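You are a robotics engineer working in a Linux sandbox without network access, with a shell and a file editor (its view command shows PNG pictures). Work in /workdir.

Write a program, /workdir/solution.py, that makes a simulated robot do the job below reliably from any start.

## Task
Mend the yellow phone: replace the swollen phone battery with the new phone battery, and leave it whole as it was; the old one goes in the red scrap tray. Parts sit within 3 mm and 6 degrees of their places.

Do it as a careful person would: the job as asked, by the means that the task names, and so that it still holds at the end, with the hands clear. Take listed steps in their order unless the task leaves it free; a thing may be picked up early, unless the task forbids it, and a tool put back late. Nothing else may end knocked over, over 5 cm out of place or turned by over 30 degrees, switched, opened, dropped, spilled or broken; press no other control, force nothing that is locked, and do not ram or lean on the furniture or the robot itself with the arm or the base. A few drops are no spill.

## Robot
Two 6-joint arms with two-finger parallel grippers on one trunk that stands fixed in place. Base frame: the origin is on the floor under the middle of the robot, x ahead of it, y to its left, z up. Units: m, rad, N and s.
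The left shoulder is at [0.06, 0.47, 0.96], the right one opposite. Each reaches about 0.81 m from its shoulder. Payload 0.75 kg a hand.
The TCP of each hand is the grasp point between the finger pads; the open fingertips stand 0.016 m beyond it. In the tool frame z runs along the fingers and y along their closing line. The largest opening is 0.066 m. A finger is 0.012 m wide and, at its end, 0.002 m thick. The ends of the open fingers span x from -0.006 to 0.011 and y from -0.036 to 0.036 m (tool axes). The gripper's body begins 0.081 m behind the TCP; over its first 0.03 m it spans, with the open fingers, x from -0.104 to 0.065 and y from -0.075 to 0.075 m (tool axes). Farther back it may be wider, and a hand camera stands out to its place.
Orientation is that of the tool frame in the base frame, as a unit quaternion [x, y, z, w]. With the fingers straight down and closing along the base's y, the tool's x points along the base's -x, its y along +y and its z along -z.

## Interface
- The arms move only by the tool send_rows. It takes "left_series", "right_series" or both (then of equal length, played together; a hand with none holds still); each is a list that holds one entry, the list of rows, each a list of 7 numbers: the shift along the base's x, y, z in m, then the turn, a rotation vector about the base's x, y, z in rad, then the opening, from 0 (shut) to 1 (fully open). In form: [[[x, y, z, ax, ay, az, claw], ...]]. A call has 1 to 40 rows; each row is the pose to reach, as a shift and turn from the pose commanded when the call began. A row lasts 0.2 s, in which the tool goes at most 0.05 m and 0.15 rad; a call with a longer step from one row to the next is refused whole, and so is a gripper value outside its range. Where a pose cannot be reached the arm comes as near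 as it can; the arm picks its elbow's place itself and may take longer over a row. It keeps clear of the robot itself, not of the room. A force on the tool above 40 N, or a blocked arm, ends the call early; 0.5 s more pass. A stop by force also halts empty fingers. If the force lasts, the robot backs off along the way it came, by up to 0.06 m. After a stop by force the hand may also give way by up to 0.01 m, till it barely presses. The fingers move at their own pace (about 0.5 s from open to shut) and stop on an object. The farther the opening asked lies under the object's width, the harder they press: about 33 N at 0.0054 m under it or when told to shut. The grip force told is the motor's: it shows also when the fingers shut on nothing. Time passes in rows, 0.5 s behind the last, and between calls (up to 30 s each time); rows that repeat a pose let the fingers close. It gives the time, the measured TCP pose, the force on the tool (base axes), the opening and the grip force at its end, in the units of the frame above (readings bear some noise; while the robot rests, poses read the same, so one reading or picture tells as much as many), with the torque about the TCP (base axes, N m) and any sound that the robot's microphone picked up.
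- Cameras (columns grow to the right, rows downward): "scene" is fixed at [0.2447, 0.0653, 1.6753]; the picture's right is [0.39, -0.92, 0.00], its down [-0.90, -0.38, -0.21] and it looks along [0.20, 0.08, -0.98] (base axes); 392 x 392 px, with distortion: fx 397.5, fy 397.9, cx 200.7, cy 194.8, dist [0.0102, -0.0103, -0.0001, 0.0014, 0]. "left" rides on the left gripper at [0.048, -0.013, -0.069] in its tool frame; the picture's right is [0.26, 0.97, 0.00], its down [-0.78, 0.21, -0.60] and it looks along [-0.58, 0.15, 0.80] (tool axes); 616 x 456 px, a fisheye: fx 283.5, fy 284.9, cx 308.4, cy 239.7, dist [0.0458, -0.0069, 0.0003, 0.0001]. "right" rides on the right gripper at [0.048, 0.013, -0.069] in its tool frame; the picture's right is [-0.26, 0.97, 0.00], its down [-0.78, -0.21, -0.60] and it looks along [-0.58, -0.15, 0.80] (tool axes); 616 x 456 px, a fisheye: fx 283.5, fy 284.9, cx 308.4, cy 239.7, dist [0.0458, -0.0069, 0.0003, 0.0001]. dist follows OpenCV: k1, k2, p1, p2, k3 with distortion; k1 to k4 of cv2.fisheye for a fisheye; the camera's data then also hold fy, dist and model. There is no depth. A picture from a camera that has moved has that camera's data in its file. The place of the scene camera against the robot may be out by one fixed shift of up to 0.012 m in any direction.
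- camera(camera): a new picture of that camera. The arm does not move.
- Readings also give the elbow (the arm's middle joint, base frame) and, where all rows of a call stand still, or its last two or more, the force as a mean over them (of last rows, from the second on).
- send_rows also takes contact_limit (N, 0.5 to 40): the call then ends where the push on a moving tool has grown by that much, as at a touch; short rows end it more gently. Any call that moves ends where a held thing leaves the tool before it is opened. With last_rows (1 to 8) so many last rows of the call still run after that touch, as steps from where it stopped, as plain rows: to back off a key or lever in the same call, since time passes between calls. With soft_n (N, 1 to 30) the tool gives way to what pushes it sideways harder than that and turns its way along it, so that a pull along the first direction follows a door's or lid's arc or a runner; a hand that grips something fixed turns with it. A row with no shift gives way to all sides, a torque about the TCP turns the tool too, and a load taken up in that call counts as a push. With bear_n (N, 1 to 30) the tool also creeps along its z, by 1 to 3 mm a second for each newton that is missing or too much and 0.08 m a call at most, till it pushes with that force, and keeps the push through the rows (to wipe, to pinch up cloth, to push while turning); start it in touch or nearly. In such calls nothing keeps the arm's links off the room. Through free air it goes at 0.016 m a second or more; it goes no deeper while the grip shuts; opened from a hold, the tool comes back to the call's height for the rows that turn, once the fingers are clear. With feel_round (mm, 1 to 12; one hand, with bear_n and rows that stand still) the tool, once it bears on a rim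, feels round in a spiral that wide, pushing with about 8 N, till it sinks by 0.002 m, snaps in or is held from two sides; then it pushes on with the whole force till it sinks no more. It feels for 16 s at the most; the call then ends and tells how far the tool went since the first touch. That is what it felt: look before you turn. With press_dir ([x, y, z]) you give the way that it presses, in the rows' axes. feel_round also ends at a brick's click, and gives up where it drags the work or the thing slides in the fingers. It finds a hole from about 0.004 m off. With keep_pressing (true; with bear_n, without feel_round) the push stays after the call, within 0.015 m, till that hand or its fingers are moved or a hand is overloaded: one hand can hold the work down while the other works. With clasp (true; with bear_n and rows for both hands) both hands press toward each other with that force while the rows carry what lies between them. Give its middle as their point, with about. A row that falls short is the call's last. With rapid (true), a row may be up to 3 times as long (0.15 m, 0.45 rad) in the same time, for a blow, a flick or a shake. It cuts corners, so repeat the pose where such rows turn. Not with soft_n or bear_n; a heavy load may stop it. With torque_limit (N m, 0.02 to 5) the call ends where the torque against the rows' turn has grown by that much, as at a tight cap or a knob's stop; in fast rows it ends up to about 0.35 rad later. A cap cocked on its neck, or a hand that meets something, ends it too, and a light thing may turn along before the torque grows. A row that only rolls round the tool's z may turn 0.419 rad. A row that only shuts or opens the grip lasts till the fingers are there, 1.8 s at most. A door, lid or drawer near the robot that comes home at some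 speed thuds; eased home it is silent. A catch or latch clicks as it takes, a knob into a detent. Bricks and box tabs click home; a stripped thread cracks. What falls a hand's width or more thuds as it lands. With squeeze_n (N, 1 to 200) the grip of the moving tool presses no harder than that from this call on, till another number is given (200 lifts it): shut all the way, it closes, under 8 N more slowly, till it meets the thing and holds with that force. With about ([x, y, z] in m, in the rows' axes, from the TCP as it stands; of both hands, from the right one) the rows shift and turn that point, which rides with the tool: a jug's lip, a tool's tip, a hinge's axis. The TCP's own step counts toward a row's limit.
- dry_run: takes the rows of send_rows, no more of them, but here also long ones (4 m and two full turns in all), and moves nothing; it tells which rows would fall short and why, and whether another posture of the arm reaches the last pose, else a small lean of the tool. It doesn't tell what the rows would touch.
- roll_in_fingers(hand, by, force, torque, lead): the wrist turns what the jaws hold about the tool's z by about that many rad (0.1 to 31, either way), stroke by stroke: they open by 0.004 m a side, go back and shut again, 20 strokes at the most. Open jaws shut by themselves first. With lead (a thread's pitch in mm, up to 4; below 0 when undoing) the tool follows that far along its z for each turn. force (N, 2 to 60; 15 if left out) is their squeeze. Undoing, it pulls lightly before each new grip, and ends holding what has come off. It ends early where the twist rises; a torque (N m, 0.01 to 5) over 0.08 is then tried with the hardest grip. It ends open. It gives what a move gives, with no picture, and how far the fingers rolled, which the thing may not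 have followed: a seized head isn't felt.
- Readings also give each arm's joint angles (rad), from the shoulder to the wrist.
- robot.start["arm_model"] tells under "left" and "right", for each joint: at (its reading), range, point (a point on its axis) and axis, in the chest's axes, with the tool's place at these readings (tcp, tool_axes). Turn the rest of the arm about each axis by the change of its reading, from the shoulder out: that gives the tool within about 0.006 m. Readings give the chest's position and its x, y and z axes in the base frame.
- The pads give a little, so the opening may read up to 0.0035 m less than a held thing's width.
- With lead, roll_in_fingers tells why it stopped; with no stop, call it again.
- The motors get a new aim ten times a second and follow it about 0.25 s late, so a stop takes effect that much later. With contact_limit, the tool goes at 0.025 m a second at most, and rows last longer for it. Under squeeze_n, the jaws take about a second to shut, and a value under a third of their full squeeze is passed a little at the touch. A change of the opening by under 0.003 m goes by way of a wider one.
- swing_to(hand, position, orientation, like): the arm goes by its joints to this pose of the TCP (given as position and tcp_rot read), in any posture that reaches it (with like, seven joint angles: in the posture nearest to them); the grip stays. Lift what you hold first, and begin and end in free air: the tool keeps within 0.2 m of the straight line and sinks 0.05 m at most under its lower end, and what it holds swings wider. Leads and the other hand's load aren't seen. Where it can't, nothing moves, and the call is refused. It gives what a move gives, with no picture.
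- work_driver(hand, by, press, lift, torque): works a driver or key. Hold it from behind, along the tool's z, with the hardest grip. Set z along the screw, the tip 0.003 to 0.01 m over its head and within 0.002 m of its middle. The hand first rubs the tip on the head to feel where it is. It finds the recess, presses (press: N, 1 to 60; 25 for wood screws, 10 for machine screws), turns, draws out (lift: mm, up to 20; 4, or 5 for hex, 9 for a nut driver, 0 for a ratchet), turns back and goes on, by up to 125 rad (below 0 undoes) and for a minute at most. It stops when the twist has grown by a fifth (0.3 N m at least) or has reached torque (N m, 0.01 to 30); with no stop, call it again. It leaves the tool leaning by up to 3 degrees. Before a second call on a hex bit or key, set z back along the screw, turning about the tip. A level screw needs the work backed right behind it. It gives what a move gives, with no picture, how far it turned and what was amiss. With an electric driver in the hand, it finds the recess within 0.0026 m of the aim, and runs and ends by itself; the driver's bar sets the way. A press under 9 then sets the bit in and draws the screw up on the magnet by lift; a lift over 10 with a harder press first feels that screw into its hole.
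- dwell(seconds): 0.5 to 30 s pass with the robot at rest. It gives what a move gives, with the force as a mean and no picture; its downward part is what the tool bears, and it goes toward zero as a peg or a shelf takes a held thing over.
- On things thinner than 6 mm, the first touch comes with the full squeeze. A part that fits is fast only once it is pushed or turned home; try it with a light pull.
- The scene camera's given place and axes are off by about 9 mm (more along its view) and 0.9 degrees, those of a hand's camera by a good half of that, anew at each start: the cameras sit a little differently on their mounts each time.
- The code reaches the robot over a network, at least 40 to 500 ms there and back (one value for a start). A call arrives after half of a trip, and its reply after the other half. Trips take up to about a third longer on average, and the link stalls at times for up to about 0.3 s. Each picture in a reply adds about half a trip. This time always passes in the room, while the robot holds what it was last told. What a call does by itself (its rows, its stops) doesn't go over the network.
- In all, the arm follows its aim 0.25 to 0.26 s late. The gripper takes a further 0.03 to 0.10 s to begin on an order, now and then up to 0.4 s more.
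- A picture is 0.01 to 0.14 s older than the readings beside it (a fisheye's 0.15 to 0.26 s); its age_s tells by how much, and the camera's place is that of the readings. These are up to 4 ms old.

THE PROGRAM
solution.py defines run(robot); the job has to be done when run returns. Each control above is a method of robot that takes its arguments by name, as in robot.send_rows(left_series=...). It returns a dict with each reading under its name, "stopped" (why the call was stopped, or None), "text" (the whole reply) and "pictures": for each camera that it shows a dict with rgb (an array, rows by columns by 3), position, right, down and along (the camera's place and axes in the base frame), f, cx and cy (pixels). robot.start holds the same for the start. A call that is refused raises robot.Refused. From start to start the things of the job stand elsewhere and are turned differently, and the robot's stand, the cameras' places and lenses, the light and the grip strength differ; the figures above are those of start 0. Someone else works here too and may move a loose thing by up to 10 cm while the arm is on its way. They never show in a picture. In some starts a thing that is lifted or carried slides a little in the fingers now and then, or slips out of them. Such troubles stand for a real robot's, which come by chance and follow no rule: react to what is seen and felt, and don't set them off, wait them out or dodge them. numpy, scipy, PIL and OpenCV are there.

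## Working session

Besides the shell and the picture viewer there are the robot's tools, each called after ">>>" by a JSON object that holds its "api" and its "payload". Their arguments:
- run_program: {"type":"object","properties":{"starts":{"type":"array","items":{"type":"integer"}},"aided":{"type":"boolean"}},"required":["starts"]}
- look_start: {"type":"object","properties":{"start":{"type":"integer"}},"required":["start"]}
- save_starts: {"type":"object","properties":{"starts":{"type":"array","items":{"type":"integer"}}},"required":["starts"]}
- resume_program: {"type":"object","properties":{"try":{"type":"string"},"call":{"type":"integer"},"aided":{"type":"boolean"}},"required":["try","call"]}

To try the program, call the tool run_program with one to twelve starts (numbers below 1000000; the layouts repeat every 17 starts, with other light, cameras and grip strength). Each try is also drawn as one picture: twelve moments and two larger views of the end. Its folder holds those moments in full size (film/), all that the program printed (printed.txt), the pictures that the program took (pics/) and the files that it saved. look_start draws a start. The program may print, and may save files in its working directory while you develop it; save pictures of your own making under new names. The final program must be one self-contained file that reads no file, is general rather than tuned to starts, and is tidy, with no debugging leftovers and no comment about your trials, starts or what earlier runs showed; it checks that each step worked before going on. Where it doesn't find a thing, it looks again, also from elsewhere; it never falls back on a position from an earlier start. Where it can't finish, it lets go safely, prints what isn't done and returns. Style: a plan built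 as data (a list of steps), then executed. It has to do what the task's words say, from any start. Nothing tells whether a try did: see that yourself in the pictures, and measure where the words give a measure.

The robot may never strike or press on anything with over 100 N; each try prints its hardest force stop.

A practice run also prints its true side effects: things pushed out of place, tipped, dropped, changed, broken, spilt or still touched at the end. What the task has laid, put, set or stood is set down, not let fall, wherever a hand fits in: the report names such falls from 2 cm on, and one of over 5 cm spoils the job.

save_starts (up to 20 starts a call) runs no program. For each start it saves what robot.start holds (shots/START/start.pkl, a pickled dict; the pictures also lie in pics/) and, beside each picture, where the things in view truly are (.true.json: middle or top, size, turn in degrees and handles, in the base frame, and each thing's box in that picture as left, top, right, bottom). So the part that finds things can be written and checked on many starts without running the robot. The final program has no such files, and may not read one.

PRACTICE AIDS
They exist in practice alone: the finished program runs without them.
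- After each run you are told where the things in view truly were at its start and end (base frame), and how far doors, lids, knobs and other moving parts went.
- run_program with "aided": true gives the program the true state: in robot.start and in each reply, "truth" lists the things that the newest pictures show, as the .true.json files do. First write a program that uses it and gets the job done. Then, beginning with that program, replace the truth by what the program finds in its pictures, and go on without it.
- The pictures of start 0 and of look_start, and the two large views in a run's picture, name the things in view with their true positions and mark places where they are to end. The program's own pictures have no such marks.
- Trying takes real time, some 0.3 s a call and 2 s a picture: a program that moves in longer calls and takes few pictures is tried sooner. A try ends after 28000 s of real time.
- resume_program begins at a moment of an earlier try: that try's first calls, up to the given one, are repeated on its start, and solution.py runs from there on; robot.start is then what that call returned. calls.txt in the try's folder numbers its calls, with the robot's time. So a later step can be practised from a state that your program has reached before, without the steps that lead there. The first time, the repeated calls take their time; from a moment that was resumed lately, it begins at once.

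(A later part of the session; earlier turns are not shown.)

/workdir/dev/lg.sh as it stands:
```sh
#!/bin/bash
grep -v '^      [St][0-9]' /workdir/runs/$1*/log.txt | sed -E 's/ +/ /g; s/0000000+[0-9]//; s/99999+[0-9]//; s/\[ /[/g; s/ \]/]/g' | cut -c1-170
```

>>> {"api": "run_program", "payload": {"starts": [45,46,47,48,49,50,51,52,53,54,55,56], "aided": true}}

```text
start 45: the program ran to its end; ended at 632 s after 372 calls; force stops 0; side effects: none; picture: runs/027_start45/film.png
truly, at the start (base frame, m): new phone battery middle [0.385, 0.041, 0.778], turned -110.0 degrees; phone back cover middle [0.495, 0.138, 0.787], turned -90.0 degrees; red scrap tray top [0.529, 0.005, 0.764], turned -91.0 degrees; battery rest middle [0.385, 0.041, 0.767], turned -110.0 degrees; red scrap tray middle [0.529, 0.005, 0.774], turned -91.0 degrees; microfibre cloth middle [0.447, 0.432, 0.761], its own corners [[0.548, 0.352, 0.761], [0.529, 0.528, 0.761], [0.352, 0.51, 0.761], [0.371, 0.334, 0.761]], 100% lying open; phone repair leaflet middle [0.723, 0.24, 0.893], turned -91.0 degrees
truly, at the end (base frame, m): new phone battery middle [0.385, 0.041, 0.778], turned -110.0 degrees; charging coil plate middle [0.395, 0.235, 0.764], turned -89.0 degrees; battery connector middle [0.505, 0.213, 0.763], turned -90.0 degrees; phone back cover middle [0.493, 0.282, 0.767], turned -89.0 degrees; swollen phone battery middle [0.517, 0.076, 0.763], turned -90.0 degrees; red scrap tray top [0.531, -0.009, 0.764], turned -88.0 degrees; red scrap tray middle [0.531, -0.009, 0.774], turned -88.0 degrees; battery rest middle [0.385, 0.041, 0.767], turned -110.0 degrees; phone repair leaflet middle [0.723, 0.24, 0.893], turned -91.0 degrees; microfibre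 cloth middle [0.447, 0.432, 0.761], its own corners [[0.548, 0.352, 0.761], [0.529, 0.528, 0.761], [0.352, 0.51, 0.761], [0.371, 0.334, 0.761]], 100% lying open
put the swollen battery in the scrap tray: dropped
put the swollen battery in the scrap tray: the fingers do not get round the swollen battery
put the swollen battery in the scrap tray: the fingers do not get round the swollen battery
put the swollen battery in the scrap tray: the fingers do not get round the swollen battery
put the swollen battery in the scrap tray: the fingers do not get round the swollen battery
put the swollen battery in the scrap tray: the fingers do not get round the swollen battery
put the swollen battery in the scrap tray: the fingers do not get round the swollen battery
put the swollen battery in the scrap tray: the fingers do not get round the swollen battery
put the swollen battery in the scrap tray: the fingers do not get round the swollen battery
put the swollen battery in the scrap tray: the fingers do not get round the swollen battery
Not done: put the swollen battery in the scrap tray; fit the new battery; plug in the battery connector; fit the charging coil plate; snap on the back cover; take the hand away

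start 46: the program ran to its end; ended at 633 s after 363 calls; force stops 0; side effects: none; picture: runs/027_start46/film.png
truly, at the start (base frame, m): new phone battery middle [0.402, -0.012, 0.778], turned -83.0 degrees; phone back cover middle [0.495, 0.138, 0.787], turned -90.0 degrees; red scrap tray top [0.528, 0.03, 0.764], turned -88.0 degrees; battery rest middle [0.402, -0.012, 0.767], turned -83.0 degrees; red scrap tray middle [0.528, 0.03, 0.774], turned -88.0 degrees; microfibre cloth middle [0.447, 0.432, 0.761], its own corners [[0.548, 0.352, 0.761], [0.529, 0.528, 0.761], [0.352, 0.51, 0.761], [0.371, 0.334, 0.761]], 100% lying open; phone repair leaflet middle [0.731, 0.215, 0.893], turned -88.0 degrees
truly, at the end (base frame, m): new phone battery middle [0.402, -0.012, 0.778], turned -83.0 degrees; charging coil plate middle [0.396, 0.237, 0.764], turned -89.0 degrees; battery connector middle [0.505, 0.216, 0.763], turned -90.0 degrees; phone back cover middle [0.493, 0.287, 0.767], turned -90.0 degrees; swollen phone battery middle [0.501, 0.09, 0.782], turned -88.0 degrees; red scrap tray top [0.528, 0.03, 0.764], turned -88.0 degrees; red scrap tray middle [0.528, 0.03, 0.774], turned -88.0 degrees; battery rest middle [0.402, -0.012, 0.767], turned -83.0 degrees; phone repair leaflet middle [0.731, 0.215, 0.893], turned -88.0 degrees; microfibre cloth middle [0.447, 0.432, 0.761], its own corners [[0.548, 0.352, 0.761], [0.529, 0.528, 0.761], [0.352, 0.51, 0.761], [0.371, 0.334, 0.761]], 100% lying open
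truly, parts that move: kitchen scale tare button slides from 0 (shut) to 2 (open) mm: -0 at the start, -0 to -0 on the way, -0 at the end
put the swollen battery in the scrap tray: dropped
put the swollen battery in the scrap tray: the fingers do not get round the swollen battery
put the swollen battery in the scrap tray: the fingers do not get round the swollen battery
put the swollen battery in the scrap tray: the fingers do not get round the swollen battery
put the swollen battery in the scrap tray: the fingers do not get round the swollen battery
put the swollen battery in the scrap tray: the fingers do not get round the swollen battery
put the swollen battery in the scrap tray: the fingers do not get round the swollen battery
put the swollen battery in the scrap tray: the fingers do not get round the swollen battery
put the swollen battery in the scrap tray: the fingers do not get round the swollen battery
put the swollen battery in the scrap tray: the fingers do not get round the swollen battery
Not done: put the swollen battery in the scrap tray; fit the new battery; plug in the battery connector; fit the charging coil plate; snap on the back cover; take the hand away

start 47: the program ran to its end; ended at 395 s after 235 calls; force stops 0; side effects: none; picture: runs/027_start47/film.png
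truly, at the start (base frame, m): new phone battery middle [0.366, 0.018, 0.778], turned -128.0 degrees; phone back cover middle [0.495, 0.138, 0.787], turned -90.0 degrees; red scrap tray top [0.563, 0.017, 0.764], turned -76.0 degrees; battery rest middle [0.366, 0.018, 0.767], turned -128.0 degrees; microfibre cloth middle [0.447, 0.432, 0.761], its own corners [[0.548, 0.352, 0.761], [0.529, 0.528, 0.761], [0.352, 0.51, 0.761], [0.371, 0.334, 0.761]], 100% lying open; red scrap tray middle [0.563, 0.017, 0.774], turned -76.0 degrees
truly, at the end (base frame, m): new phone battery middle [0.366, 0.018, 0.778], turned -128.0 degrees; charging coil plate middle [0.41, 0.207, 0.764], turned -91.0 degrees; battery connector middle [0.517, 0.138, 0.787], turned -90.0 degrees; phone back cover middle [0.486, 0.286, 0.767], turned -89.0 degrees; swollen phone battery middle [0.484, 0.138, 0.783], turned -90.0 degrees; red scrap tray top [0.563, 0.017, 0.764], turned -76.0 degrees; battery rest middle [0.366, 0.018, 0.767], turned -128.0 degrees; microfibre cloth middle [0.447, 0.432, 0.761], its own corners [[0.548, 0.352, 0.761], [0.529, 0.528, 0.761], [0.352, 0.51, 0.761], [0.371, 0.334, 0.761]], 100% lying open; red scrap tray middle [0.563, 0.017, 0.774], turned -76.0 degrees; phone repair leaflet middle [0.764, 0.172, 0.893], turned -90.0 degrees
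take out the charging coil plate: dropped
take out the charging coil plate: the fingers do not get round the charging coil plate
take out the charging coil plate: the fingers do not get round the charging coil plate
take out the charging coil plate: the fingers do not get round the charging coil plate
take out the charging coil plate: the fingers do not get round the charging coil plate
take out the charging coil plate: the fingers do not get round the charging coil plate
take out the charging coil plate: the fingers do not get round the charging coil plate
take out the charging coil plate: the fingers do not get round the charging coil plate
take out the charging coil plate: the fingers do not get round the charging coil plate
take out the charging coil plate: the fingers do not get round the charging coil plate
Not done: take out the charging coil plate; unplug the battery connector; put the swollen battery in the scrap tray; fit the new battery; plug in the battery connector; fit the charging coil plate; snap on the back cover; take the hand away

start 48: the program ran to its end; ended at 817 s after 478 calls; force stops 0; side effects: none; picture: runs/027_start48/film.png
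truly, at the start (base frame, m): new phone battery middle [0.412, 0.044, 0.778], turned -113.0 degrees; phone back cover middle [0.495, 0.138, 0.787], turned -90.0 degrees; red scrap tray top [0.546, 0.012, 0.764], turned -87.0 degrees; battery rest middle [0.412, 0.044, 0.767], turned -113.0 degrees; microfibre cloth middle [0.447, 0.432, 0.761], its own corners [[0.548, 0.352, 0.761], [0.529, 0.528, 0.761], [0.352, 0.51, 0.761], [0.371, 0.334, 0.761]], 100% lying open; red scrap tray middle [0.546, 0.012, 0.774], turned -87.0 degrees
truly, at the end (base frame, m): phone back cover middle [0.495, 0.138, 0.787], turned -90.0 degrees; swollen phone battery middle [0.54, 0.007, 0.767], turned -108.0 degrees; red scrap tray top [0.546, 0.013, 0.764], turned -87.0 degrees; red scrap tray middle [0.546, 0.013, 0.774], turned -87.0 degrees; battery rest middle [0.412, 0.044, 0.767], turned -113.0 degrees; phone repair leaflet middle [0.759, 0.173, 0.893], turned -93.0 degrees; microfibre cloth middle [0.447, 0.432, 0.761], its own corners [[0.548, 0.352, 0.761], [0.529, 0.528, 0.761], [0.352, 0.51, 0.761], [0.371, 0.334, 0.761]], 100% lying open; kitchen scale tare button middle [0.949, 0.156, 0.959], slid to -0.0 (shut 0.0, open 0.002)
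truly, parts that move: kitchen scale tare button slides from 0 (shut) to 2 (open) mm: -0 at the start, -0 to -0 on the way, -0 at the end
take out the charging coil plate: dropped
plug in the battery connector: dropped
The battery is replaced and the phone is closed.

start 49: the program ran to its end; ended at 1067 s after 539 calls; force stops 0; side effects: none; picture: runs/027_start49/film.png
truly, at the start (base frame, m): new phone battery middle [0.347, 0.071, 0.778], turned -72.0 degrees; phone back cover middle [0.495, 0.138, 0.787], turned -90.0 degrees; red scrap tray top [0.541, 0.027, 0.764], turned -92.0 degrees; microfibre cloth middle [0.447, 0.432, 0.761], its own corners [[0.548, 0.352, 0.761], [0.529, 0.528, 0.761], [0.352, 0.51, 0.761], [0.371, 0.334, 0.761]], 100% lying open; battery rest middle [0.347, 0.071, 0.767], turned -72.0 degrees; phone repair leaflet middle [0.731, 0.165, 0.893], turned -94.0 degrees; red scrap tray middle [0.541, 0.027, 0.774], turned -92.0 degrees
truly, at the end (base frame, m): new phone battery middle [0.484, 0.138, 0.783], turned -90.0 degrees; charging coil plate middle [0.389, 0.234, 0.764], turned -92.0 degrees; battery connector middle [0.538, 0.213, 0.764], turned 5.0 degrees; phone back cover middle [0.489, 0.287, 0.767], turned -92.0 degrees; swollen phone battery middle [0.534, 0.021, 0.767], turned -116.0 degrees; red scrap tray top [0.541, 0.027, 0.764], turned -92.0 degrees; battery rest middle [0.347, 0.071, 0.767], turned -72.0 degrees; red scrap tray middle [0.541, 0.027, 0.774], turned -92.0 degrees
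truly, parts that move: kitchen scale tare button slides from 0 (shut) to 2 (open) mm: -0 at the start, -0 to -0 on the way, -0 at the end
plug in the battery connector: dropped
plug in the battery connector: the battery connector is not found
plug in the battery connector: the battery connector is not found
plug in the battery connector: the battery connector is not found
plug in the battery connector: the battery connector is not found
plug in the battery connector: the battery connector is not found
plug in the battery connector: the battery connector is not found
plug in the battery connector: the battery connector is not found
plug in the battery connector: the battery connector is not found
plug in the battery connector: the battery connector is not found
Not done: plug in the battery connector; fit the charging coil plate; snap on the back cover; take the hand away

start 50: the program ran to its end; ended at 708 s after 457 calls; force stops 0; side effects: none; picture: runs/027_start50/film.png
truly, at the start (base frame, m): new phone battery middle [0.404, 0.029, 0.778], turned -93.0 degrees; phone back cover middle [0.495, 0.138, 0.787], turned -90.0 degrees; red scrap tray top [0.54, 0.033, 0.764], turned -107.0 degrees; microfibre cloth middle [0.447, 0.432, 0.761], its own corners [[0.547, 0.352, 0.761], [0.528, 0.528, 0.761], [0.352, 0.51, 0.761], [0.371, 0.334, 0.761]], 100% lying open; battery rest middle [0.404, 0.029, 0.767], turned -93.0 degrees; red scrap tray middle [0.54, 0.033, 0.774], turned -107.0 degrees; phone repair leaflet middle [0.755, 0.182, 0.893], turned -93.0 degrees
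truly, at the end (base frame, m): phone back cover middle [0.495, 0.138, 0.787], turned -90.0 degrees; swollen phone battery middle [0.535, 0.03, 0.767], turned -129.0 degrees; red scrap tray top [0.54, 0.033, 0.764], turned -107.0 degrees; red scrap tray middle [0.54, 0.033, 0.774], turned -107.0 degrees; battery rest middle [0.404, 0.029, 0.767], turned -93.0 degrees; phone repair leaflet middle [0.755, 0.182, 0.893], turned -93.0 degrees; microfibre cloth middle [0.447, 0.432, 0.761], its own corners [[0.547, 0.352, 0.761], [0.528, 0.528, 0.761], [0.352, 0.51, 0.761], [0.371, 0.334, 0.761]], 100% lying open
plug in the battery connector: dropped
snap on the back cover: dropped
snap on the back cover: the fingers do not get round the back cover
The battery is replaced and the phone is closed.

start 51: the program ran to its end; ended at 621 s after 394 calls; force stops 0; side effects: none; picture: runs/027_start51/film.png
truly, at the start (base frame, m): new phone battery middle [0.376, 0.052, 0.778], turned -84.0 degrees; phone back cover middle [0.495, 0.188, 0.787], turned -90.0 degrees; red scrap tray top [0.544, 0.072, 0.764], turned -80.0 degrees; battery rest middle [0.376, 0.052, 0.767], turned -84.0 degrees; red scrap tray middle [0.544, 0.072, 0.774], turned -80.0 degrees; microfibre cloth middle [0.447, 0.482, 0.761], its own corners [[0.547, 0.402, 0.761], [0.528, 0.578, 0.761], [0.352, 0.56, 0.761], [0.371, 0.384, 0.761]], 100% lying open; phone repair leaflet middle [0.724, 0.233, 0.893], turned -90.0 degrees
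truly, at the end (base frame, m): phone back cover middle [0.495, 0.188, 0.787], turned -90.0 degrees; swollen phone battery middle [0.537, 0.067, 0.767], turned -102.0 degrees; red scrap tray top [0.544, 0.07, 0.764], turned -80.0 degrees; red scrap tray middle [0.544, 0.07, 0.774], turned -80.0 degrees; phone repair leaflet middle [0.724, 0.233, 0.893], turned -90.0 degrees; battery rest middle [0.376, 0.052, 0.767], turned -84.0 degrees; microfibre cloth middle [0.447, 0.482, 0.761], its own corners [[0.547, 0.402, 0.761], [0.528, 0.578, 0.761], [0.352, 0.56, 0.761], [0.371, 0.384, 0.761]], 100% lying open
take out the charging coil plate: dropped
take out the charging coil plate: the fingers do not get round the charging coil plate
plug in the battery connector: dropped
The battery is replaced and the phone is closed.

start 52: the program ran to its end; ended at 643 s after 385 calls; force stops 0; side effects: none; picture: runs/027_start52/film.png
truly, at the start (base frame, m): new phone battery middle [0.403, 0.015, 0.778], turned -116.0 degrees; phone back cover middle [0.495, 0.138, 0.787], turned -90.0 degrees; red scrap tray top [0.545, 0.008, 0.764], turned -90.0 degrees; microfibre cloth middle [0.447, 0.432, 0.761], its own corners [[0.548, 0.352, 0.761], [0.529, 0.528, 0.761], [0.352, 0.51, 0.761], [0.371, 0.334, 0.761]], 100% lying open; battery rest middle [0.403, 0.015, 0.767], turned -116.0 degrees; phone repair leaflet middle [0.736, 0.227, 0.893], turned -96.0 degrees; red scrap tray middle [0.545, 0.008, 0.774], turned -90.0 degrees
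truly, at the end (base frame, m): phone back cover middle [0.495, 0.138, 0.787], turned -90.0 degrees; swollen phone battery middle [0.538, 0.002, 0.767], turned -113.0 degrees; red scrap tray top [0.545, 0.009, 0.764], turned -90.0 degrees; red scrap tray middle [0.545, 0.009, 0.774], turned -90.0 degrees; battery rest middle [0.403, 0.015, 0.767], turned -116.0 degrees; phone repair leaflet middle [0.736, 0.227, 0.893], turned -96.0 degrees; microfibre cloth middle [0.447, 0.432, 0.761], its own corners [[0.548, 0.352, 0.761], [0.529, 0.528, 0.761], [0.352, 0.51, 0.761], [0.371, 0.334, 0.761]], 100% lying open
take out the charging coil plate: dropped
unplug the battery connector: dropped
The battery is replaced and the phone is closed.

start 53: the program ran to its end; ended at 666 s after 429 calls; force stops 0; side effects: none; picture: runs/027_start53/film.png
truly, at the start (base frame, m): new phone battery middle [0.377, -0.011, 0.778], turned -87.0 degrees; phone back cover middle [0.495, 0.138, 0.787], turned -90.0 degrees; red scrap tray top [0.541, 0.004, 0.764], turned -93.0 degrees; battery rest middle [0.377, -0.011, 0.767], turned -87.0 degrees; red scrap tray middle [0.541, 0.004, 0.774], turned -93.0 degrees; microfibre cloth middle [0.447, 0.432, 0.761], its own corners [[0.548, 0.352, 0.761], [0.529, 0.528, 0.761], [0.352, 0.51, 0.761], [0.371, 0.334, 0.761]], 100% lying open; phone repair leaflet middle [0.758, 0.216, 0.893], turned -87.0 degrees
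truly, at the end (base frame, m): phone back cover middle [0.495, 0.138, 0.787], turned -90.0 degrees; swollen phone battery middle [0.535, 0.0, 0.767], turned -115.0 degrees; red scrap tray top [0.542, 0.005, 0.764], turned -93.0 degrees; red scrap tray middle [0.542, 0.005, 0.774], turned -93.0 degrees; battery rest middle [0.377, -0.011, 0.767], turned -87.0 degrees; phone repair leaflet middle [0.758, 0.216, 0.893], turned -87.0 degrees; microfibre cloth middle [0.447, 0.432, 0.761], its own corners [[0.548, 0.352, 0.761], [0.529, 0.528, 0.761], [0.352, 0.51, 0.761], [0.371, 0.334, 0.761]], 100% lying open
fit the new battery: dropped
plug in the battery connector: the battery connector is not where it should be
fit the charging coil plate: dropped
The battery is replaced and the phone is closed.

start 54: the program ran to its end; ended at 671 s after 345 calls; force stops 0; side effects: none; picture: runs/027_start54/film.png
truly, at the start (base frame, m): new phone battery middle [0.377, 0.029, 0.778], turned -91.0 degrees; phone back cover middle [0.495, 0.138, 0.787], turned -90.0 degrees; red scrap tray top [0.548, 0.031, 0.764], turned -78.0 degrees; battery rest middle [0.377, 0.029, 0.767], turned -91.0 degrees; red scrap tray middle [0.548, 0.031, 0.774], turned -78.0 degrees; microfibre cloth middle [0.447, 0.432, 0.761], its own corners [[0.548, 0.352, 0.761], [0.529, 0.528, 0.761], [0.352, 0.51, 0.761], [0.371, 0.334, 0.761]], 100% lying open; phone repair leaflet middle [0.739, 0.201, 0.893], turned -88.0 degrees
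truly, at the end (base frame, m): new phone battery middle [0.377, 0.029, 0.778], turned -91.0 degrees; charging coil plate middle [0.48, 0.168, 0.778], turned -97.0 degrees; battery connector middle [0.517, 0.138, 0.787], turned -90.0 degrees; phone back cover middle [0.507, 0.286, 0.767], turned -90.0 degrees; swollen phone battery middle [0.484, 0.138, 0.783], turned -90.0 degrees; battery rest middle [0.377, 0.029, 0.767], turned -91.0 degrees; red scrap tray middle [0.548, 0.031, 0.774], turned -78.0 degrees
take out the charging coil plate: dropped
take out the charging coil plate: the charging coil plate is not found
take out the charging coil plate: the charging coil plate is not found
take out the charging coil plate: the charging coil plate is not found
take out the charging coil plate: the charging coil plate is not found
take out the charging coil plate: the charging coil plate is not found
take out the charging coil plate: the charging coil plate is not found
take out the charging coil plate: the charging coil plate is not found
take out the charging coil plate: the charging coil plate is not found
take out the charging coil plate: the charging coil plate is not found
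Not done: take out the charging coil plate; unplug the battery connector; put the swollen battery in the scrap tray; fit the new battery; plug in the battery connector; fit the charging coil plate; snap on the back cover; take the hand away

start 55: the program ran to its end; ended at 724 s after 348 calls; force stops 0; side effects: none; picture: runs/027_start55/film.png
truly, at the start (base frame, m): new phone battery middle [0.386, -0.003, 0.778], turned -101.0 degrees; phone back cover middle [0.495, 0.138, 0.787], turned -90.0 degrees; red scrap tray top [0.525, 0.007, 0.764], turned -90.0 degrees; battery rest middle [0.386, -0.003, 0.767], turned -101.0 degrees; red scrap tray middle [0.525, 0.007, 0.774], turned -90.0 degrees; microfibre cloth middle [0.447, 0.432, 0.761], its own corners [[0.548, 0.352, 0.761], [0.529, 0.528, 0.761], [0.352, 0.51, 0.761], [0.371, 0.334, 0.761]], 100% lying open; phone repair leaflet middle [0.728, 0.181, 0.893], turned -94.0 degrees
truly, at the end (base frame, m): new phone battery middle [0.386, -0.003, 0.778], turned -101.0 degrees; charging coil plate middle [0.455, 0.166, 0.778], turned -91.0 degrees; battery connector middle [0.517, 0.138, 0.787], turned -90.0 degrees; phone back cover middle [0.498, 0.287, 0.767], turned -90.0 degrees; swollen phone battery middle [0.484, 0.138, 0.783], turned -90.0 degrees; red scrap tray top [0.525, 0.007, 0.764], turned -90.0 degrees; battery rest middle [0.386, -0.003, 0.767], turned -101.0 degrees; red scrap tray middle [0.525, 0.007, 0.774], turned -90.0 degrees
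take out the charging coil plate: dropped
take out the charging coil plate: the charging coil plate is not found
take out the charging coil plate: the charging coil plate is not found
take out the charging coil plate: the charging coil plate is not found
take out the charging coil plate: the charging coil plate is not found
take out the charging coil plate: the charging coil plate is not found
take out the charging coil plate: the charging coil plate is not found
take out the charging coil plate: the charging coil plate is not found
take out the charging coil plate: the charging coil plate is not found
take out the charging coil plate: the charging coil plate is not found
Not done: take out the charging coil plate; unplug the battery connector; put the swollen battery in the scrap tray; fit the new battery; plug in the battery connector; fit the charging coil plate; snap on the back cover; take the hand away

start 56: the program ran to its end; ended at 748 s after 458 calls; force stops 0; side effects: none; picture: runs/027_start56/film.png
truly, at the start (base frame, m): new phone battery middle [0.435, 0.058, 0.778], turned -92.0 degrees; phone back cover middle [0.545, 0.188, 0.787], turned -90.0 degrees; red scrap tray top [0.585, 0.057, 0.764], turned -84.0 degrees; battery rest middle [0.435, 0.058, 0.767], turned -92.0 degrees; red scrap tray middle [0.585, 0.057, 0.774], turned -84.0 degrees
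truly, at the end (base frame, m): phone back cover middle [0.545, 0.188, 0.787], turned -90.0 degrees; swollen phone battery middle [0.579, 0.054, 0.767], turned -107.0 degrees; red scrap tray top [0.586, 0.059, 0.764], turned -84.0 degrees; red scrap tray middle [0.586, 0.059, 0.774], turned -84.0 degrees; phone repair leaflet middle [0.776, 0.273, 0.893], turned -89.0 degrees; battery rest middle [0.435, 0.058, 0.767], turned -92.0 degrees; microfibre cloth middle [0.497, 0.482, 0.761], its own corners [[0.598, 0.402, 0.761], [0.579, 0.578, 0.761], [0.402, 0.56, 0.761], [0.421, 0.384, 0.761]], 100% lying open
fit the charging coil plate: dropped
fit the charging coil plate: the fingers do not get round the charging coil plate
fit the charging coil plate: dropped
snap on the back cover: the back cover is not where it should be
The battery is replaced and the phone is closed.
```

```bash
cd /workdir && grep -H "@@ DROP" runs/027*/log.txt | cut -c1-170; for s in 45 46 47; do echo "--- $s"; dev/lg.sh 027_start$s | sed -n '/@@ DROP/,$p' | head -24; done
```

```text
runs/027_start45/log.txt:  @@ DROP swollen battery [503.2  32.7 808.9] [-15.  -25.6  -0.9]
runs/027_start46/log.txt:  @@ DROP swollen battery [501.6  84.  806.2] [ -9.  -17.6   0.4]
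runs/027_start47/log.txt:  @@ DROP charging coil plate [420.8 204.9 810.7] [ 3.   0.1 -0.3]
runs/027_start48/log.txt:  @@ DROP charging coil plate [414.7 234.3 814.7] [-3.7 -0.  -0.6]
runs/027_start48/log.txt:  @@ DROP battery connector [520.6 148.  807.6] [-4.2 -5.9 -0.8]
runs/027_start49/log.txt:  @@ DROP battery connector [516.4 193.7 809.9] [  3.7 -10.8  -0.2]
runs/027_start50/log.txt:  @@ DROP battery connector [521.  152.6 807.4] [-0.4 -1.5 -0.6]
runs/027_start50/log.txt:  @@ DROP back cover [497.8 197.3 808.7] [-0.8  1.  -0.1]
runs/027_start51/log.txt:  @@ DROP charging coil plate [436.8 243.7 810.1] [-1.3  0.6 -0.9]
runs/027_start51/log.txt:  @@ DROP battery connector [514.1 243.1 807.8] [ -0.7 -11.4   0.2]
runs/027_start52/log.txt:  @@ DROP charging coil plate [438.5 191.7 809.7] [ 0.5  0.2 -0.7]
runs/027_start52/log.txt:  @@ DROP battery connector [521.1 168.4 811.4] [-0.6 -0.  -0.6]
runs/027_start53/log.txt:  @@ DROP new battery [426.2  53.4 808.4] [0.6 1.1 0.6]
runs/027_start53/log.txt:  @@ DROP charging coil plate [412.3 215.  806.2] [-1.4 -0.8  0.1]
runs/027_start54/log.txt:  @@ DROP charging coil plate [483.2 148.  806.5] [-4.1  0.5  0.2]
runs/027_start55/log.txt:  @@ DROP charging coil plate [455.2 179.  813.7] [-1.6  0.1 -0.7]
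runs/027_start56/log.txt:  @@ DROP charging coil plate [489.1 247.1 808. ] [-1.  -0.6 -0.8]
runs/027_start56/log.txt:  @@ DROP charging coil plate [533.4 199.3 811.2] [-2.  -1.  -0.3]
--- 45
 @@ DROP swollen battery [503.2 32.7 808.9] [-15. -25.6 -0.9]
 open 46 45.8 [-2.5 3.6 1.2] [504.2 31.5 809.7]
 open 0 0.0 [-1.2 1. 0.7] [504.3 30.3 810.2]
 ## SETBACK dropped 
 ease [-1.9 3.5 -0.3] [504.1 30.7 810.1]
== step 6 put the swollen battery in the scrap tray (call 140, t=238)
 loose@145 swollen battery [523.8 68.6 771.1] [0.1 -4.1 0.1] 1.00/1.00* [([0.517, 0.076, 0.763], 0.0, 0)]
 loose@147 swollen battery [523.4 68. 767.2] [0.2 -3.9 0.7] 1.00/0.95* [([0.517, 0.076, 0.763], 0.0, 0)]
 open 50 49.9 [0.8 -0.7 -1.6] [524.2 66.8 798.3]
 loose@154 swollen battery [516.2 60.8 770.5] [0. -0.6 2.3] 1.00/0.70* [([0.517, 0.076, 0.763], 0.0, 0)]
 loose@161 swollen battery [515.9 61. 771.9] [-0.6 -0.3 0.3] 1.00/0.78* [([0.517, 0.076, 0.763], 0.0, 0)]
 loose@164 swollen battery [514.5 61. 773.] [-0.8 -0.2 -0.5] 1.00/0.77* [([0.517, 0.076, 0.763], 0.0, 0)]
 lower True [-0.5 0.4 9.3] [0.4 0.8 0.2] [-3.7 3.8 5.2]
 ## SETBACK the fingers do not get round the swollen battery 
 ease [0.3 -2. 3.3] [514.4 60.6 778.4]
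== step 6 put the swollen battery in the scrap tray (call 168, t=284)
 loose@173 swollen battery [525.3 69.4 768.2] [0.1 -4.4 0.4] 1.00/0.99* [([0.517, 0.076, 0.763], 0.0, 0)]
 loose@175 swollen battery [522.9 68.7 770.2] [0.5 -2.2 4.] 1.00/1.00* [([0.517, 0.076, 0.763], 0.0, 0)]
 loose@178 scrap tray [539.1 -15.1 787.3] [2.7 -2.9 2.4] 0.84/1.00* [([0.531, -0.009, 0.774], 2.0, 0)]
 loose@181 scrap tray [531.8 -20.3 795.2] [2.8 -2.1 1.3] 0.94/1.00* [([0.531, -0.009, 0.774], 2.0, 0)]
 open 45 45.0 [-1.4 1.6 0.4] [521.6 70.2 798.2]
 loose@186 swollen battery [517.3 61.1 769.7] [0. -0.8 1.9] 1.00/0.69* [([0.517, 0.076, 0.763], 0.0, 0)]
 loose@189 swollen battery [517. 61.1 770.9] [-0. -0.7 1.6] 1.00/0.72* [([0.517, 0.076, 0.763], 0.0, 0)]
 lower True [2.3 -2.9 11.] [-0.1 -1.1 -0.8] [2.4 -0.1 5.2]
--- 46
 @@ DROP swollen battery [501.6 84. 806.2] [-9. -17.6 0.4]
 open 46 46.0 [-1.4 2.1 -0.7] [499.1 84.8 805.4]
 open 0 0.0 [0. -0.8 -0.7] [500.1 84.6 806.1]
 ## SETBACK dropped 
 ease [-1.9 2.1 0.3] [500.6 83.8 805.9]
== step 6 put the swollen battery in the scrap tray (call 124, t=217)
 loose@129 swollen battery False 1.00/0.54* [([0.501, 0.09, 0.782], 2.0, 35)]
 loose@131 swollen battery [501.4 95.7 789.1] [7.4 -0.2 -5.8] 1.00/0.72* [([0.501, 0.09, 0.782], 2.0, 35)]
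 loose@134 swollen battery [510.6 91.6 767.9] [7.4 -13.6 -21.7] 0.99/0.75* [([0.501, 0.09, 0.782], 2.0, 35)]
 open 50 49.8 [-1.7 1.4 1.2] [512.6 91.1 797.6]
 loose@140 swollen battery [510.8 91.3 781.1] [1.9 -2.8 -32.6] 1.00/0.66* [([0.501, 0.09, 0.782], 2.0, 35)]
 loose@142 swollen battery [499.7 91. 785.5] [-0.6 0.7 -37.6] 1.00/0.88* [([0.501, 0.09, 0.782], 2.0, 35)]
 loose@144 swollen battery [499.6 90.8 784.8] [-0.2 0.5 -36.9] 0.99/0.89* [([0.501, 0.09, 0.782], 2.0, 35)]
 lower True [1.4 -0.6 15.2] [-1.5 0.1 0.2] [-1.1 -0.3 6.2]
 ## SETBACK the fingers do not get round the swollen battery 
 ease [0.9 0. 0.3] [501.6 88. 796.7]
== step 6 put the swollen battery in the scrap tray (call 148, t=260)
 loose@151 swollen battery [509.8 92.4 766.4] [5.6 -10. -24.8] 1.00/0.77* [([0.501, 0.09, 0.782], 2.0, 35)]
 loose@155 swollen battery [508.8 91.4 771.1] [5.3 -8.7 -28.1] 1.00/0.70* [([0.501, 0.09, 0.782], 2.0, 35)]
 loose@157 scrap tray [530.3 32. 786.6] [2.2 0.8 1.7] 0.75/1.00* [([0.528, 0.03, 0.774], 2.0, 0)]
 loose@161 scrap tray [529.8 28.3 784.6] [3.8 -2.5 2.5] 1.00/0.81* [([0.528, 0.03, 0.774], 2.0, 0)]
 open 45 44.8 [-0.9 0.6 0.3] [510.1 89.8 801.6]
 loose@166 swollen battery [499.8 91.4 786.7] [-0.4 0.6 -37.1] 1.00/0.88* [([0.501, 0.09, 0.782], 2.0, 35)]
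 loose@169 swollen battery [500.2 90.6 784.4] [0.2 0.5 -36.3] 0.96/0.90* [([0.501, 0.09, 0.782], 2.0, 35)]
--- 47
 @@ DROP charging coil plate [420.8 204.9 810.7] [3. 0.1 -0.3]
 open 55 55.1 [1.7 -0.8 -1.4] [420.6 206. 810.6]
 open 0 0.0 [1.7 -2.3 -0.5] [421.2 205.2 810.9]
 ## SETBACK dropped 
 ease [1.8 -2.4 0.] [421.6 205. 811.]
== step 4 take out the charging coil plate (call 65, t=113)
 loose@67 charging coil plate [412.9 208.3 769.5] [1.7 -1.3 -0.6] 1.00/1.00* [([0.41, 0.207, 0.764], -1.0, 0)]
 loose@70 charging coil plate [413.3 207.4 768.7] [1.3 -0.3 0.1] 1.00/1.00* [([0.41, 0.207, 0.764], -1.0, 0)]
 open 59 59.0 [-0.1 0.1 1.7] [411.8 208.5 802.5]
 loose@73 charging coil plate [414.5 206.7 768.6] [1.2 -0.3 -0.7] 1.00/1.00* [([0.41, 0.207, 0.764], -1.0, 0)]
 loose@75 charging coil plate [414.1 206.8 768.6] [1. 0.2 -0.6] 1.00/0.99* [([0.41, 0.207, 0.764], -1.0, 0)]
 lower True [0.1 -0.7 3.8] [-0.2 -0.6 0.] [-3.1 1.4 8.3]
 ## SETBACK the fingers do not get round the charging coil plate 
 ease [-1.3 1.4 4.2] [414.2 206. 767.4]
== step 4 take out the charging coil plate (call 84, t=145)
 loose@86 charging coil plate [412.9 209.1 769.6] [1.6 -0.9 0.2] 1.00/1.00* [([0.41, 0.207, 0.764], -1.0, 0)]
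 loose@89 charging coil plate [413.1 207.3 769.] [1.4 -0.4 0.3] 1.00/1.00* [([0.41, 0.207, 0.764], -1.0, 0)]
 open 54 54.0 [-1.5 1.5 1.5] [413.1 209.6 803.]
 loose@92 charging coil plate [414.6 206.6 769.] [1.2 -0.3 -0.6] 1.00/1.00* [([0.41, 0.207, 0.764], -1.0, 0)]
 loose@94 charging coil plate [414.3 206.6 768.6] [1. 0.1 -0.5] 1.00/1.00* [([0.41, 0.207, 0.764], -1.0, 0)]
 lower True [-0.3 0.5 4.3] [0.1 -0.5 0.] [-2. 2.3 6.2]
 ## SETBACK the fingers do not get round the charging coil plate 
 ease [-0.1 0. 1.5] [413.4 206.6 767.9]
== step 4 take out the charging coil plate (call 104, t=177)
```

```bash
cd /workdir && cat dev/v.py; cat dev/z.py; ls runs/027_start47 | head -20; ls runs/027_start47/film
```

```text
import sys,re; sys.path.insert(0,'/workdir/dev')
from t1 import *
def load_view(run,n):
    d=pickle.load(open('/workdir/runs/%s/view_%03d.pkl'%(run,n),'rb'))
    num=lambda f:int(re.findall(r'\d+',f.split('/')[-1])[0]); ns=sorted(map(num,glob.glob('/workdir/runs/%s/view_*.pkl'%run)))
    f=sorted(glob.glob('/workdir/runs/%s/pics/*_left.png'%run),key=num)[ns.index(n)-len(ns)]
    v=View(dict(d['pic'],rgb=cv2.imread(f)[...,::-1]),d['camera'],d['solids']); v.d=d; v.truth=d['truth']; return v
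if __name__=='__main__':
    # v.py run cols scale n n n ...
    run,cols,sc=sys.argv[1],int(sys.argv[2]),float(sys.argv[3]); ims=[]
    for n in sys.argv[4:]:
        r=run
        if ':' in n: r,n=n.split(':')
        v=load_view(r,int(n)); best={}
        for e,T,sh,ag in v.d.get('fits',[]):
            if ag>best.get(len(e),(0,))[0]: best[len(e)]=(ag,e,v.camera@T)
        im=draw(v,[(e,T,[]) for ag,e,T in best.values()]); im=cv2.resize(im,None,fx=sc/2,fy=sc/2,interpolation=cv2.INTER_AREA)
        cv2.putText(im,'%s %s'%(r,n),(5,20),0,0.6,(255,255,255),2); ims.append(im)
    while len(ims)%cols: ims.append(ims[0]*0)
    cv2.imwrite('/workdir/w/m.png',np.vstack([np.hstack(ims[i:i+cols]) for i in range(0,len(ims),cols)]))
# z.py THING half scale run:n ...   zoom on best fit of thing
import sys; sys.path.insert(0,'/workdir/dev')
from v import *
np.set_printoptions(suppress=True)
th=globals()[sys.argv[1]]; half,sc=int(sys.argv[2]),int(sys.argv[3]); ims=[]
for a in sys.argv[4:]:
    r,n=a.split(':'); r=glob.glob('/workdir/runs/%s*'%r)[0].split('/')[-1]; v=load_view(r,int(n)); d=v.d
    T=d['hand']@d['in_hand'] if d['held']==th.name else d['places']['phone']@th.home if th.name in d['fitted'] else d['places'].get(th.name,true_pose(v.truth,th))
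    m=v.best(th,[T]); print(a,'%.2f/%.2f'%(m.shown,m.agree))
    im=draw(v,[(th.edges,m.place,[])],sc=sc); c=(np.array([616,456])-v.project(m.place[:3,3]))*sc
    ims.append(cv2.getRectSubPix(np.clip(im*1.3,0,255).astype(np.uint8),(2*half*sc,2*half*sc),tuple(map(float,c))))
cols=min(3,len(ims))
while len(ims)%cols: ims.append(ims[0]*0)
cv2.imwrite('/workdir/w/m.png',np.vstack([np.hstack(ims[i:i+cols]) for i in range(0,len(ims),cols)]))
calls.txt
film
film.png
log.txt
pics
printed.txt
solution.py
state_0.pkl
state_1.pkl
state_2.pkl
state_3.pkl
state_4.pkl
view_004.pkl
view_007.pkl
view_009.pkl
view_017.pkl
view_021.pkl
view_032.pkl
view_044.pkl
view_048.pkl
00_0s.png
01_34s.png
02_51s.png
03_77s.png
04_95s.png
05_122s.png
06_145s.png
07_182s.png
08_215s.png
09_275s.png
10_326s.png
11_395s.png
```

```bash
cd /workdir && ls runs/027_start49/view* | sed 's/.*view_//; s/.pkl//' | tr '\n' ' '; echo; dev/lg.sh 027_start49 | sed -n '/@@ DROP/,$p' | head -20;  for s in 54 55; do echo "--- $s"; dev/lg.sh 027_start$s | sed -n '/@@ DROP/,$p' | head -18; done
```

```text
004 007 009 012 015 025 038 043 045 058 070 076 079 090 104 106 108 110 113 116 119 132 135 136 150 154 157 160 162 166 168 179 182 186 194 200 206 208 222 229 232 234 237 240 243 246 248 251 253 257 261 263 265 268 271 276 278 281 284 286 289 293 299 301 303 305 308 311 314 317 323 328 330 332 335 338 341 345 347 350 353 359 364 366 369 375 377 380 383 386 388 391 394 397 401 405 408 411 413 416 422 425 428 431 436 438 440 443 446 449 452 454 457 459 462 466 471 473 475 482 485 488 490 492 495 498 501 505 511 513 517 520 525 528 531 533 536 
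 @@ DROP battery connector [516.4 193.7 809.9] [3.7 -10.8 -0.2]
 open 30 29.9 [-0.8 0.2 0.5] [516.6 193.4 810.]
 open 0 0.0 [-0.8 0.5 -0.6] [516.7 193.1 809.6]
 ## SETBACK dropped 
 ease [-1.5 0.3 0.5] [516.9 193. 809.5]
== step 8 plug in the battery connector (call 227, t=385)
 loose@229 battery connector False 1.00/0.55* [([0.538, 0.213, 0.764], 95.0, 180)]
 loose@232 battery connector False 1.00/0.76* [([0.538, 0.213, 0.764], 95.0, 180)]
 loose@234 battery connector [522.4 209.2 770.7] [-83.3 0.6 2.7] 1.00/0.83* [([0.538, 0.213, 0.764], 95.0, 180)]
 loose@237 battery connector False 1.00/0.62* [([0.538, 0.213, 0.764], 95.0, 180)]
 loose@240 battery connector False 1.00/0.41* [([0.538, 0.213, 0.764], 95.0, 180)]
 loose@243 battery connector [527.3 203.9 770.9] [-81.8 3.2 -0.4] 1.00/0.88* [([0.538, 0.213, 0.764], 95.0, 180)]
 loose@246 battery connector False 1.00/0.65* [([0.538, 0.213, 0.764], 95.0, 180)]
 loose@248 battery connector False 1.00/0.59* [([0.538, 0.213, 0.764], 95.0, 180)]
 loose@251 battery connector False 1.00/0.59* [([0.538, 0.213, 0.764], 95.0, 180)]
 loose@253 battery connector False 1.00/0.50* []
 loose@257 battery connector False 1.00/0.53* [([0.538, 0.213, 0.764], 95.0, 180)]
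 ## SETBACK the battery connector is not found 
 ease [1. -1.4 0.9] [299.6 -29.3 893.5]
== step 8 plug in the battery connector (call 259, t=457)
--- 54
 @@ DROP charging coil plate [483.2 148. 806.5] [-4.1 0.5 0.2]
 open 55 55.1 [3.3 -2.5 -0.5] [483.3 148.4 806.7]
 open 0 0.0 [1.9 -1.8 -0.9] [483.5 149.4 806.9]
 ## SETBACK dropped 
 ease [2.2 -1.3 -1.1] [482.9 149.3 806.9]
== step 4 take out the charging coil plate (call 68, t=115)
 loose@70 charging coil plate False 1.00/0.39* [([0.48, 0.168, 0.778], -7.0, 37)]
 loose@72 charging coil plate False 1.00/0.46* [([0.48, 0.168, 0.778], -7.0, 37)]
 loose@74 charging coil plate False 0.92/0.47* [([0.48, 0.168, 0.778], -7.0, 37)]
 loose@77 charging coil plate False 0.56/0.60* [([0.48, 0.168, 0.778], -7.0, 37)]
 loose@80 charging coil plate False 1.00/0.42* [([0.48, 0.168, 0.778], -7.0, 37)]
 loose@83 charging coil plate [472.3 181.7 787.4] [-9.7 0.3 -12.1] 1.00/0.75* [([0.48, 0.168, 0.778], -7.0, 37)]
 loose@85 charging coil plate False 1.00/0.43* [([0.48, 0.168, 0.778], -7.0, 37)]
 loose@88 charging coil plate False 1.00/0.44* [([0.48, 0.168, 0.778], -7.0, 37)]
 loose@90 charging coil plate False 0.92/0.48* []
 loose@93 charging coil plate False 1.00/0.46* [([0.48, 0.168, 0.778], -7.0, 37)]
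 ## SETBACK the charging coil plate is not found 
 ease [1.3 -1.2 0.6] [300.1 -31. 895.7]
--- 55
 @@ DROP charging coil plate [455.2 179. 813.7] [-1.6 0.1 -0.7]
 open 55 55.1 [0.3 1. 1.2] [455.8 180.2 813.6]
 open 0 0.0 [-2.1 1.2 0.] [455.7 179.7 813.9]
 ## SETBACK dropped 
 ease [1.3 -1.1 -0.5] [455. 179.3 814.]
== step 4 take out the charging coil plate (call 61, t=117)
 loose@63 charging coil plate False 1.00/0.47* [([0.455, 0.166, 0.778], -1.0, 37)]
 loose@65 charging coil plate False 1.00/0.50* [([0.455, 0.166, 0.778], -1.0, 37)]
 loose@67 charging coil plate False 1.00/0.46* [([0.455, 0.166, 0.778], -1.0, 37)]
 loose@70 charging coil plate [452.6 171.3 788.4] [9.4 2.9 -12.4] 1.00/0.67* [([0.455, 0.166, 0.778], -1.0, 37)]
 loose@73 charging coil plate False 1.00/0.43* [([0.455, 0.166, 0.778], -1.0, 37)]
 loose@77 charging coil plate False 1.00/0.43* [([0.455, 0.166, 0.778], -1.0, 37)]
 loose@79 charging coil plate [457.4 177.9 795.7] [-4.3 1.2 -10.] 0.64/0.85* [([0.455, 0.166, 0.778], -1.0, 37)]
 loose@83 charging coil plate False 1.00/0.47* [([0.455, 0.166, 0.778], -1.0, 37)]
 loose@86 charging coil plate False 1.00/0.47* [([0.455, 0.166, 0.778], -1.0, 37)]
 loose@89 charging coil plate False 1.00/0.50* []
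 loose@92 charging coil plate False 1.00/0.44* [([0.455, 0.166, 0.778], -1.0, 37)]
 ## SETBACK the charging coil plate is not found 
```

```bash
cd /workdir && python dev/v.py 027_start47 3 0.8 75 027_start45:161 027_start46:144 && cp w/m.png w/m1.png
```

```text
(no output)
```

View /workdir/w/m1.png

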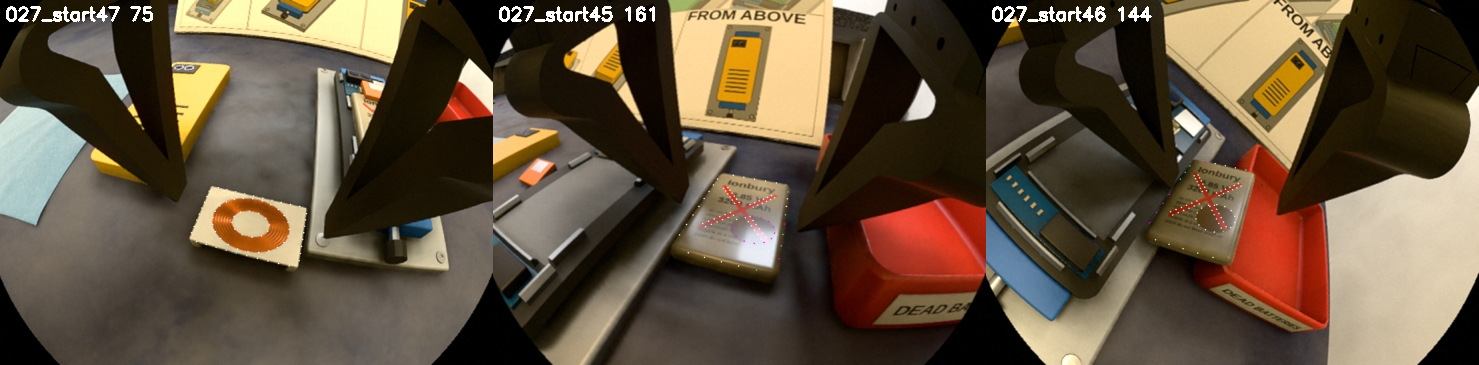

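```bash
cd /workdir && for f in $(grep -l "slipped" runs/*/log.txt); do echo "--- $f"; n=$(grep -n "slipped" $f | head -1 | cut -d: -f1); head -$n $f | grep "== step" | tail -1; head -$n $f | tail -5 | sed -E 's/ +/ /g' | cut -c1-150; tail -n +$n $f | grep -E "loose|inphone" | head -1 | sed -E 's/ +/ /g' | cut -c1-170; done; ls runs | wc -l
```

```text
--- runs/023_start10/log.txt
== step 7 fit the new battery (call 147, t=223)
 S168 [ 0.1 -1.7 0.3] [ 0.1 -0.2 -0.1] F [ 1.1 -1.2 -2.6] z805.7 g38.7
 rose [412.4 28.8 805.7]
 held@169 [-1.1 0.1 5. ] [-0.5 -0.7 -0.7] 0.73/1.00
 !! 170 stopped in row 12 (left hand): the held thing left the tool; the commanded pose is now the measured one ['stopped in row 12 (left hand): the h
 ## SETBACK the part slipped out of the fingers 
 loose@175 new battery [444.7 74.6 776.5] [ 1.7 -0. 0. ] 1.00/1.00* [([0.451, 0.08, 0.771], 2.0, 3)]
--- runs/023_start4/log.txt
== step 3 take off the back cover (call 7, t=16)
 S21 [-0.8 1. -3. ] [ 0.3 0.5 -0. ] F [ 0.1 -1.9 -1.5] z803.0 g56.8
 rose [497.4 142. 803. ]
 held@22 [ 0.3 0.1 10.1] [-0.2 -0.2 0.3] 0.90/0.99
 !! 23 stopped in row 17 (left hand): the held thing left the tool; the commanded pose is now the measured one ['stopped in row 17 (left hand): the he
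 ## SETBACK the part slipped out of the fingers 
 loose@27 back cover [503.1 275.1 772.5] [ 3.8 0. -0. ] 0.96/1.00* [([0.501, 0.271, 0.767], 5.0, 0)]
--- runs/024_start4/log.txt
== step 7 fit the new battery (call 150, t=231)
 lower False [-0.3 0.3 -0.2] [-0.2 0.1 0. ] [-1.7 2.4 1.4]
 open 0 38.800000000000004 [-3.5 4.1 1.8] [389.8 1.6 775.7]
 S169 [ 0.2 0. -2.1] [0. 0.2 0. ] F [-2. 1.6 -2.1] z779.6 g38.8
 !! 170 stopped in row 6 (left hand): the held thing left the tool; the commanded pose is now the measured one ['stopped in row 6 (left hand): the hel
 ## SETBACK the part slipped out of the fingers 
 loose@176 new battery [389.3 0.4 780.7] [-11.5 0. -0. ] 1.00/1.00* [([0.387, -0.003, 0.778], -10.0, 0)]
--- runs/026_start37/log.txt
== step 7 fit the new battery (call 145, t=273)
 S173 [ 1.2 -0.2 0.1] [ 0.2 -0. 0.1] F [ 0.3 0.1 -1.7] z804.0 g39.0
 rose [382.5 29.6 804. ]
 held@174 [-0. 0.1 6.4] [-0.1 -2. -0.9] 0.73/1.00
 !! 175 stopped in row 18 (left hand): the held thing left the tool; the commanded pose is now the measured one ['stopped in row 18 (left hand): the h
 ## SETBACK the part slipped out of the fingers 
 loose@180 new battery [462.6 86.1 773.4] [-1. 0.5 11.6] 1.00/0.77* [([0.464, 0.086, 0.769], 3.0, 15)]
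--- runs/026_start42/log.txt
== step 6 put the swollen battery in the scrap tray (call 101, t=185)
 open 0 39.0 [-2.8 2.5 4.7] [489.1 142.1 782.6]
 S131 [-1.2 1.1 -3.1] [ 0.3 0.3 -0.1] F [ 0.7 0.1 -2.8] z785.4 g39.0
 S132 [-0.2 -0.2 0.1] [-0. 0. 0.1] F [ 1.2 -0.2 -2.4] z791.5 g39.0
 !! 133 stopped in row 5 (left hand): the held thing left the tool; the commanded pose is now the measured one ['stopped in row 5 (left hand): the hel
 ## SETBACK the part slipped out of the fingers 
 loose@138 swollen battery [485.2 136.6 789.9] [ 8.1 -0. 0. ] 1.00/0.99* [([0.485, 0.142, 0.786], 6.0, 5)]
83
```

```bash
cd /workdir && python dev/v.py 027_start49 3 0.8 229 027_start54:70 027_start55:63 && cp w/m.png w/m1.png
```

```text
(no output)
```

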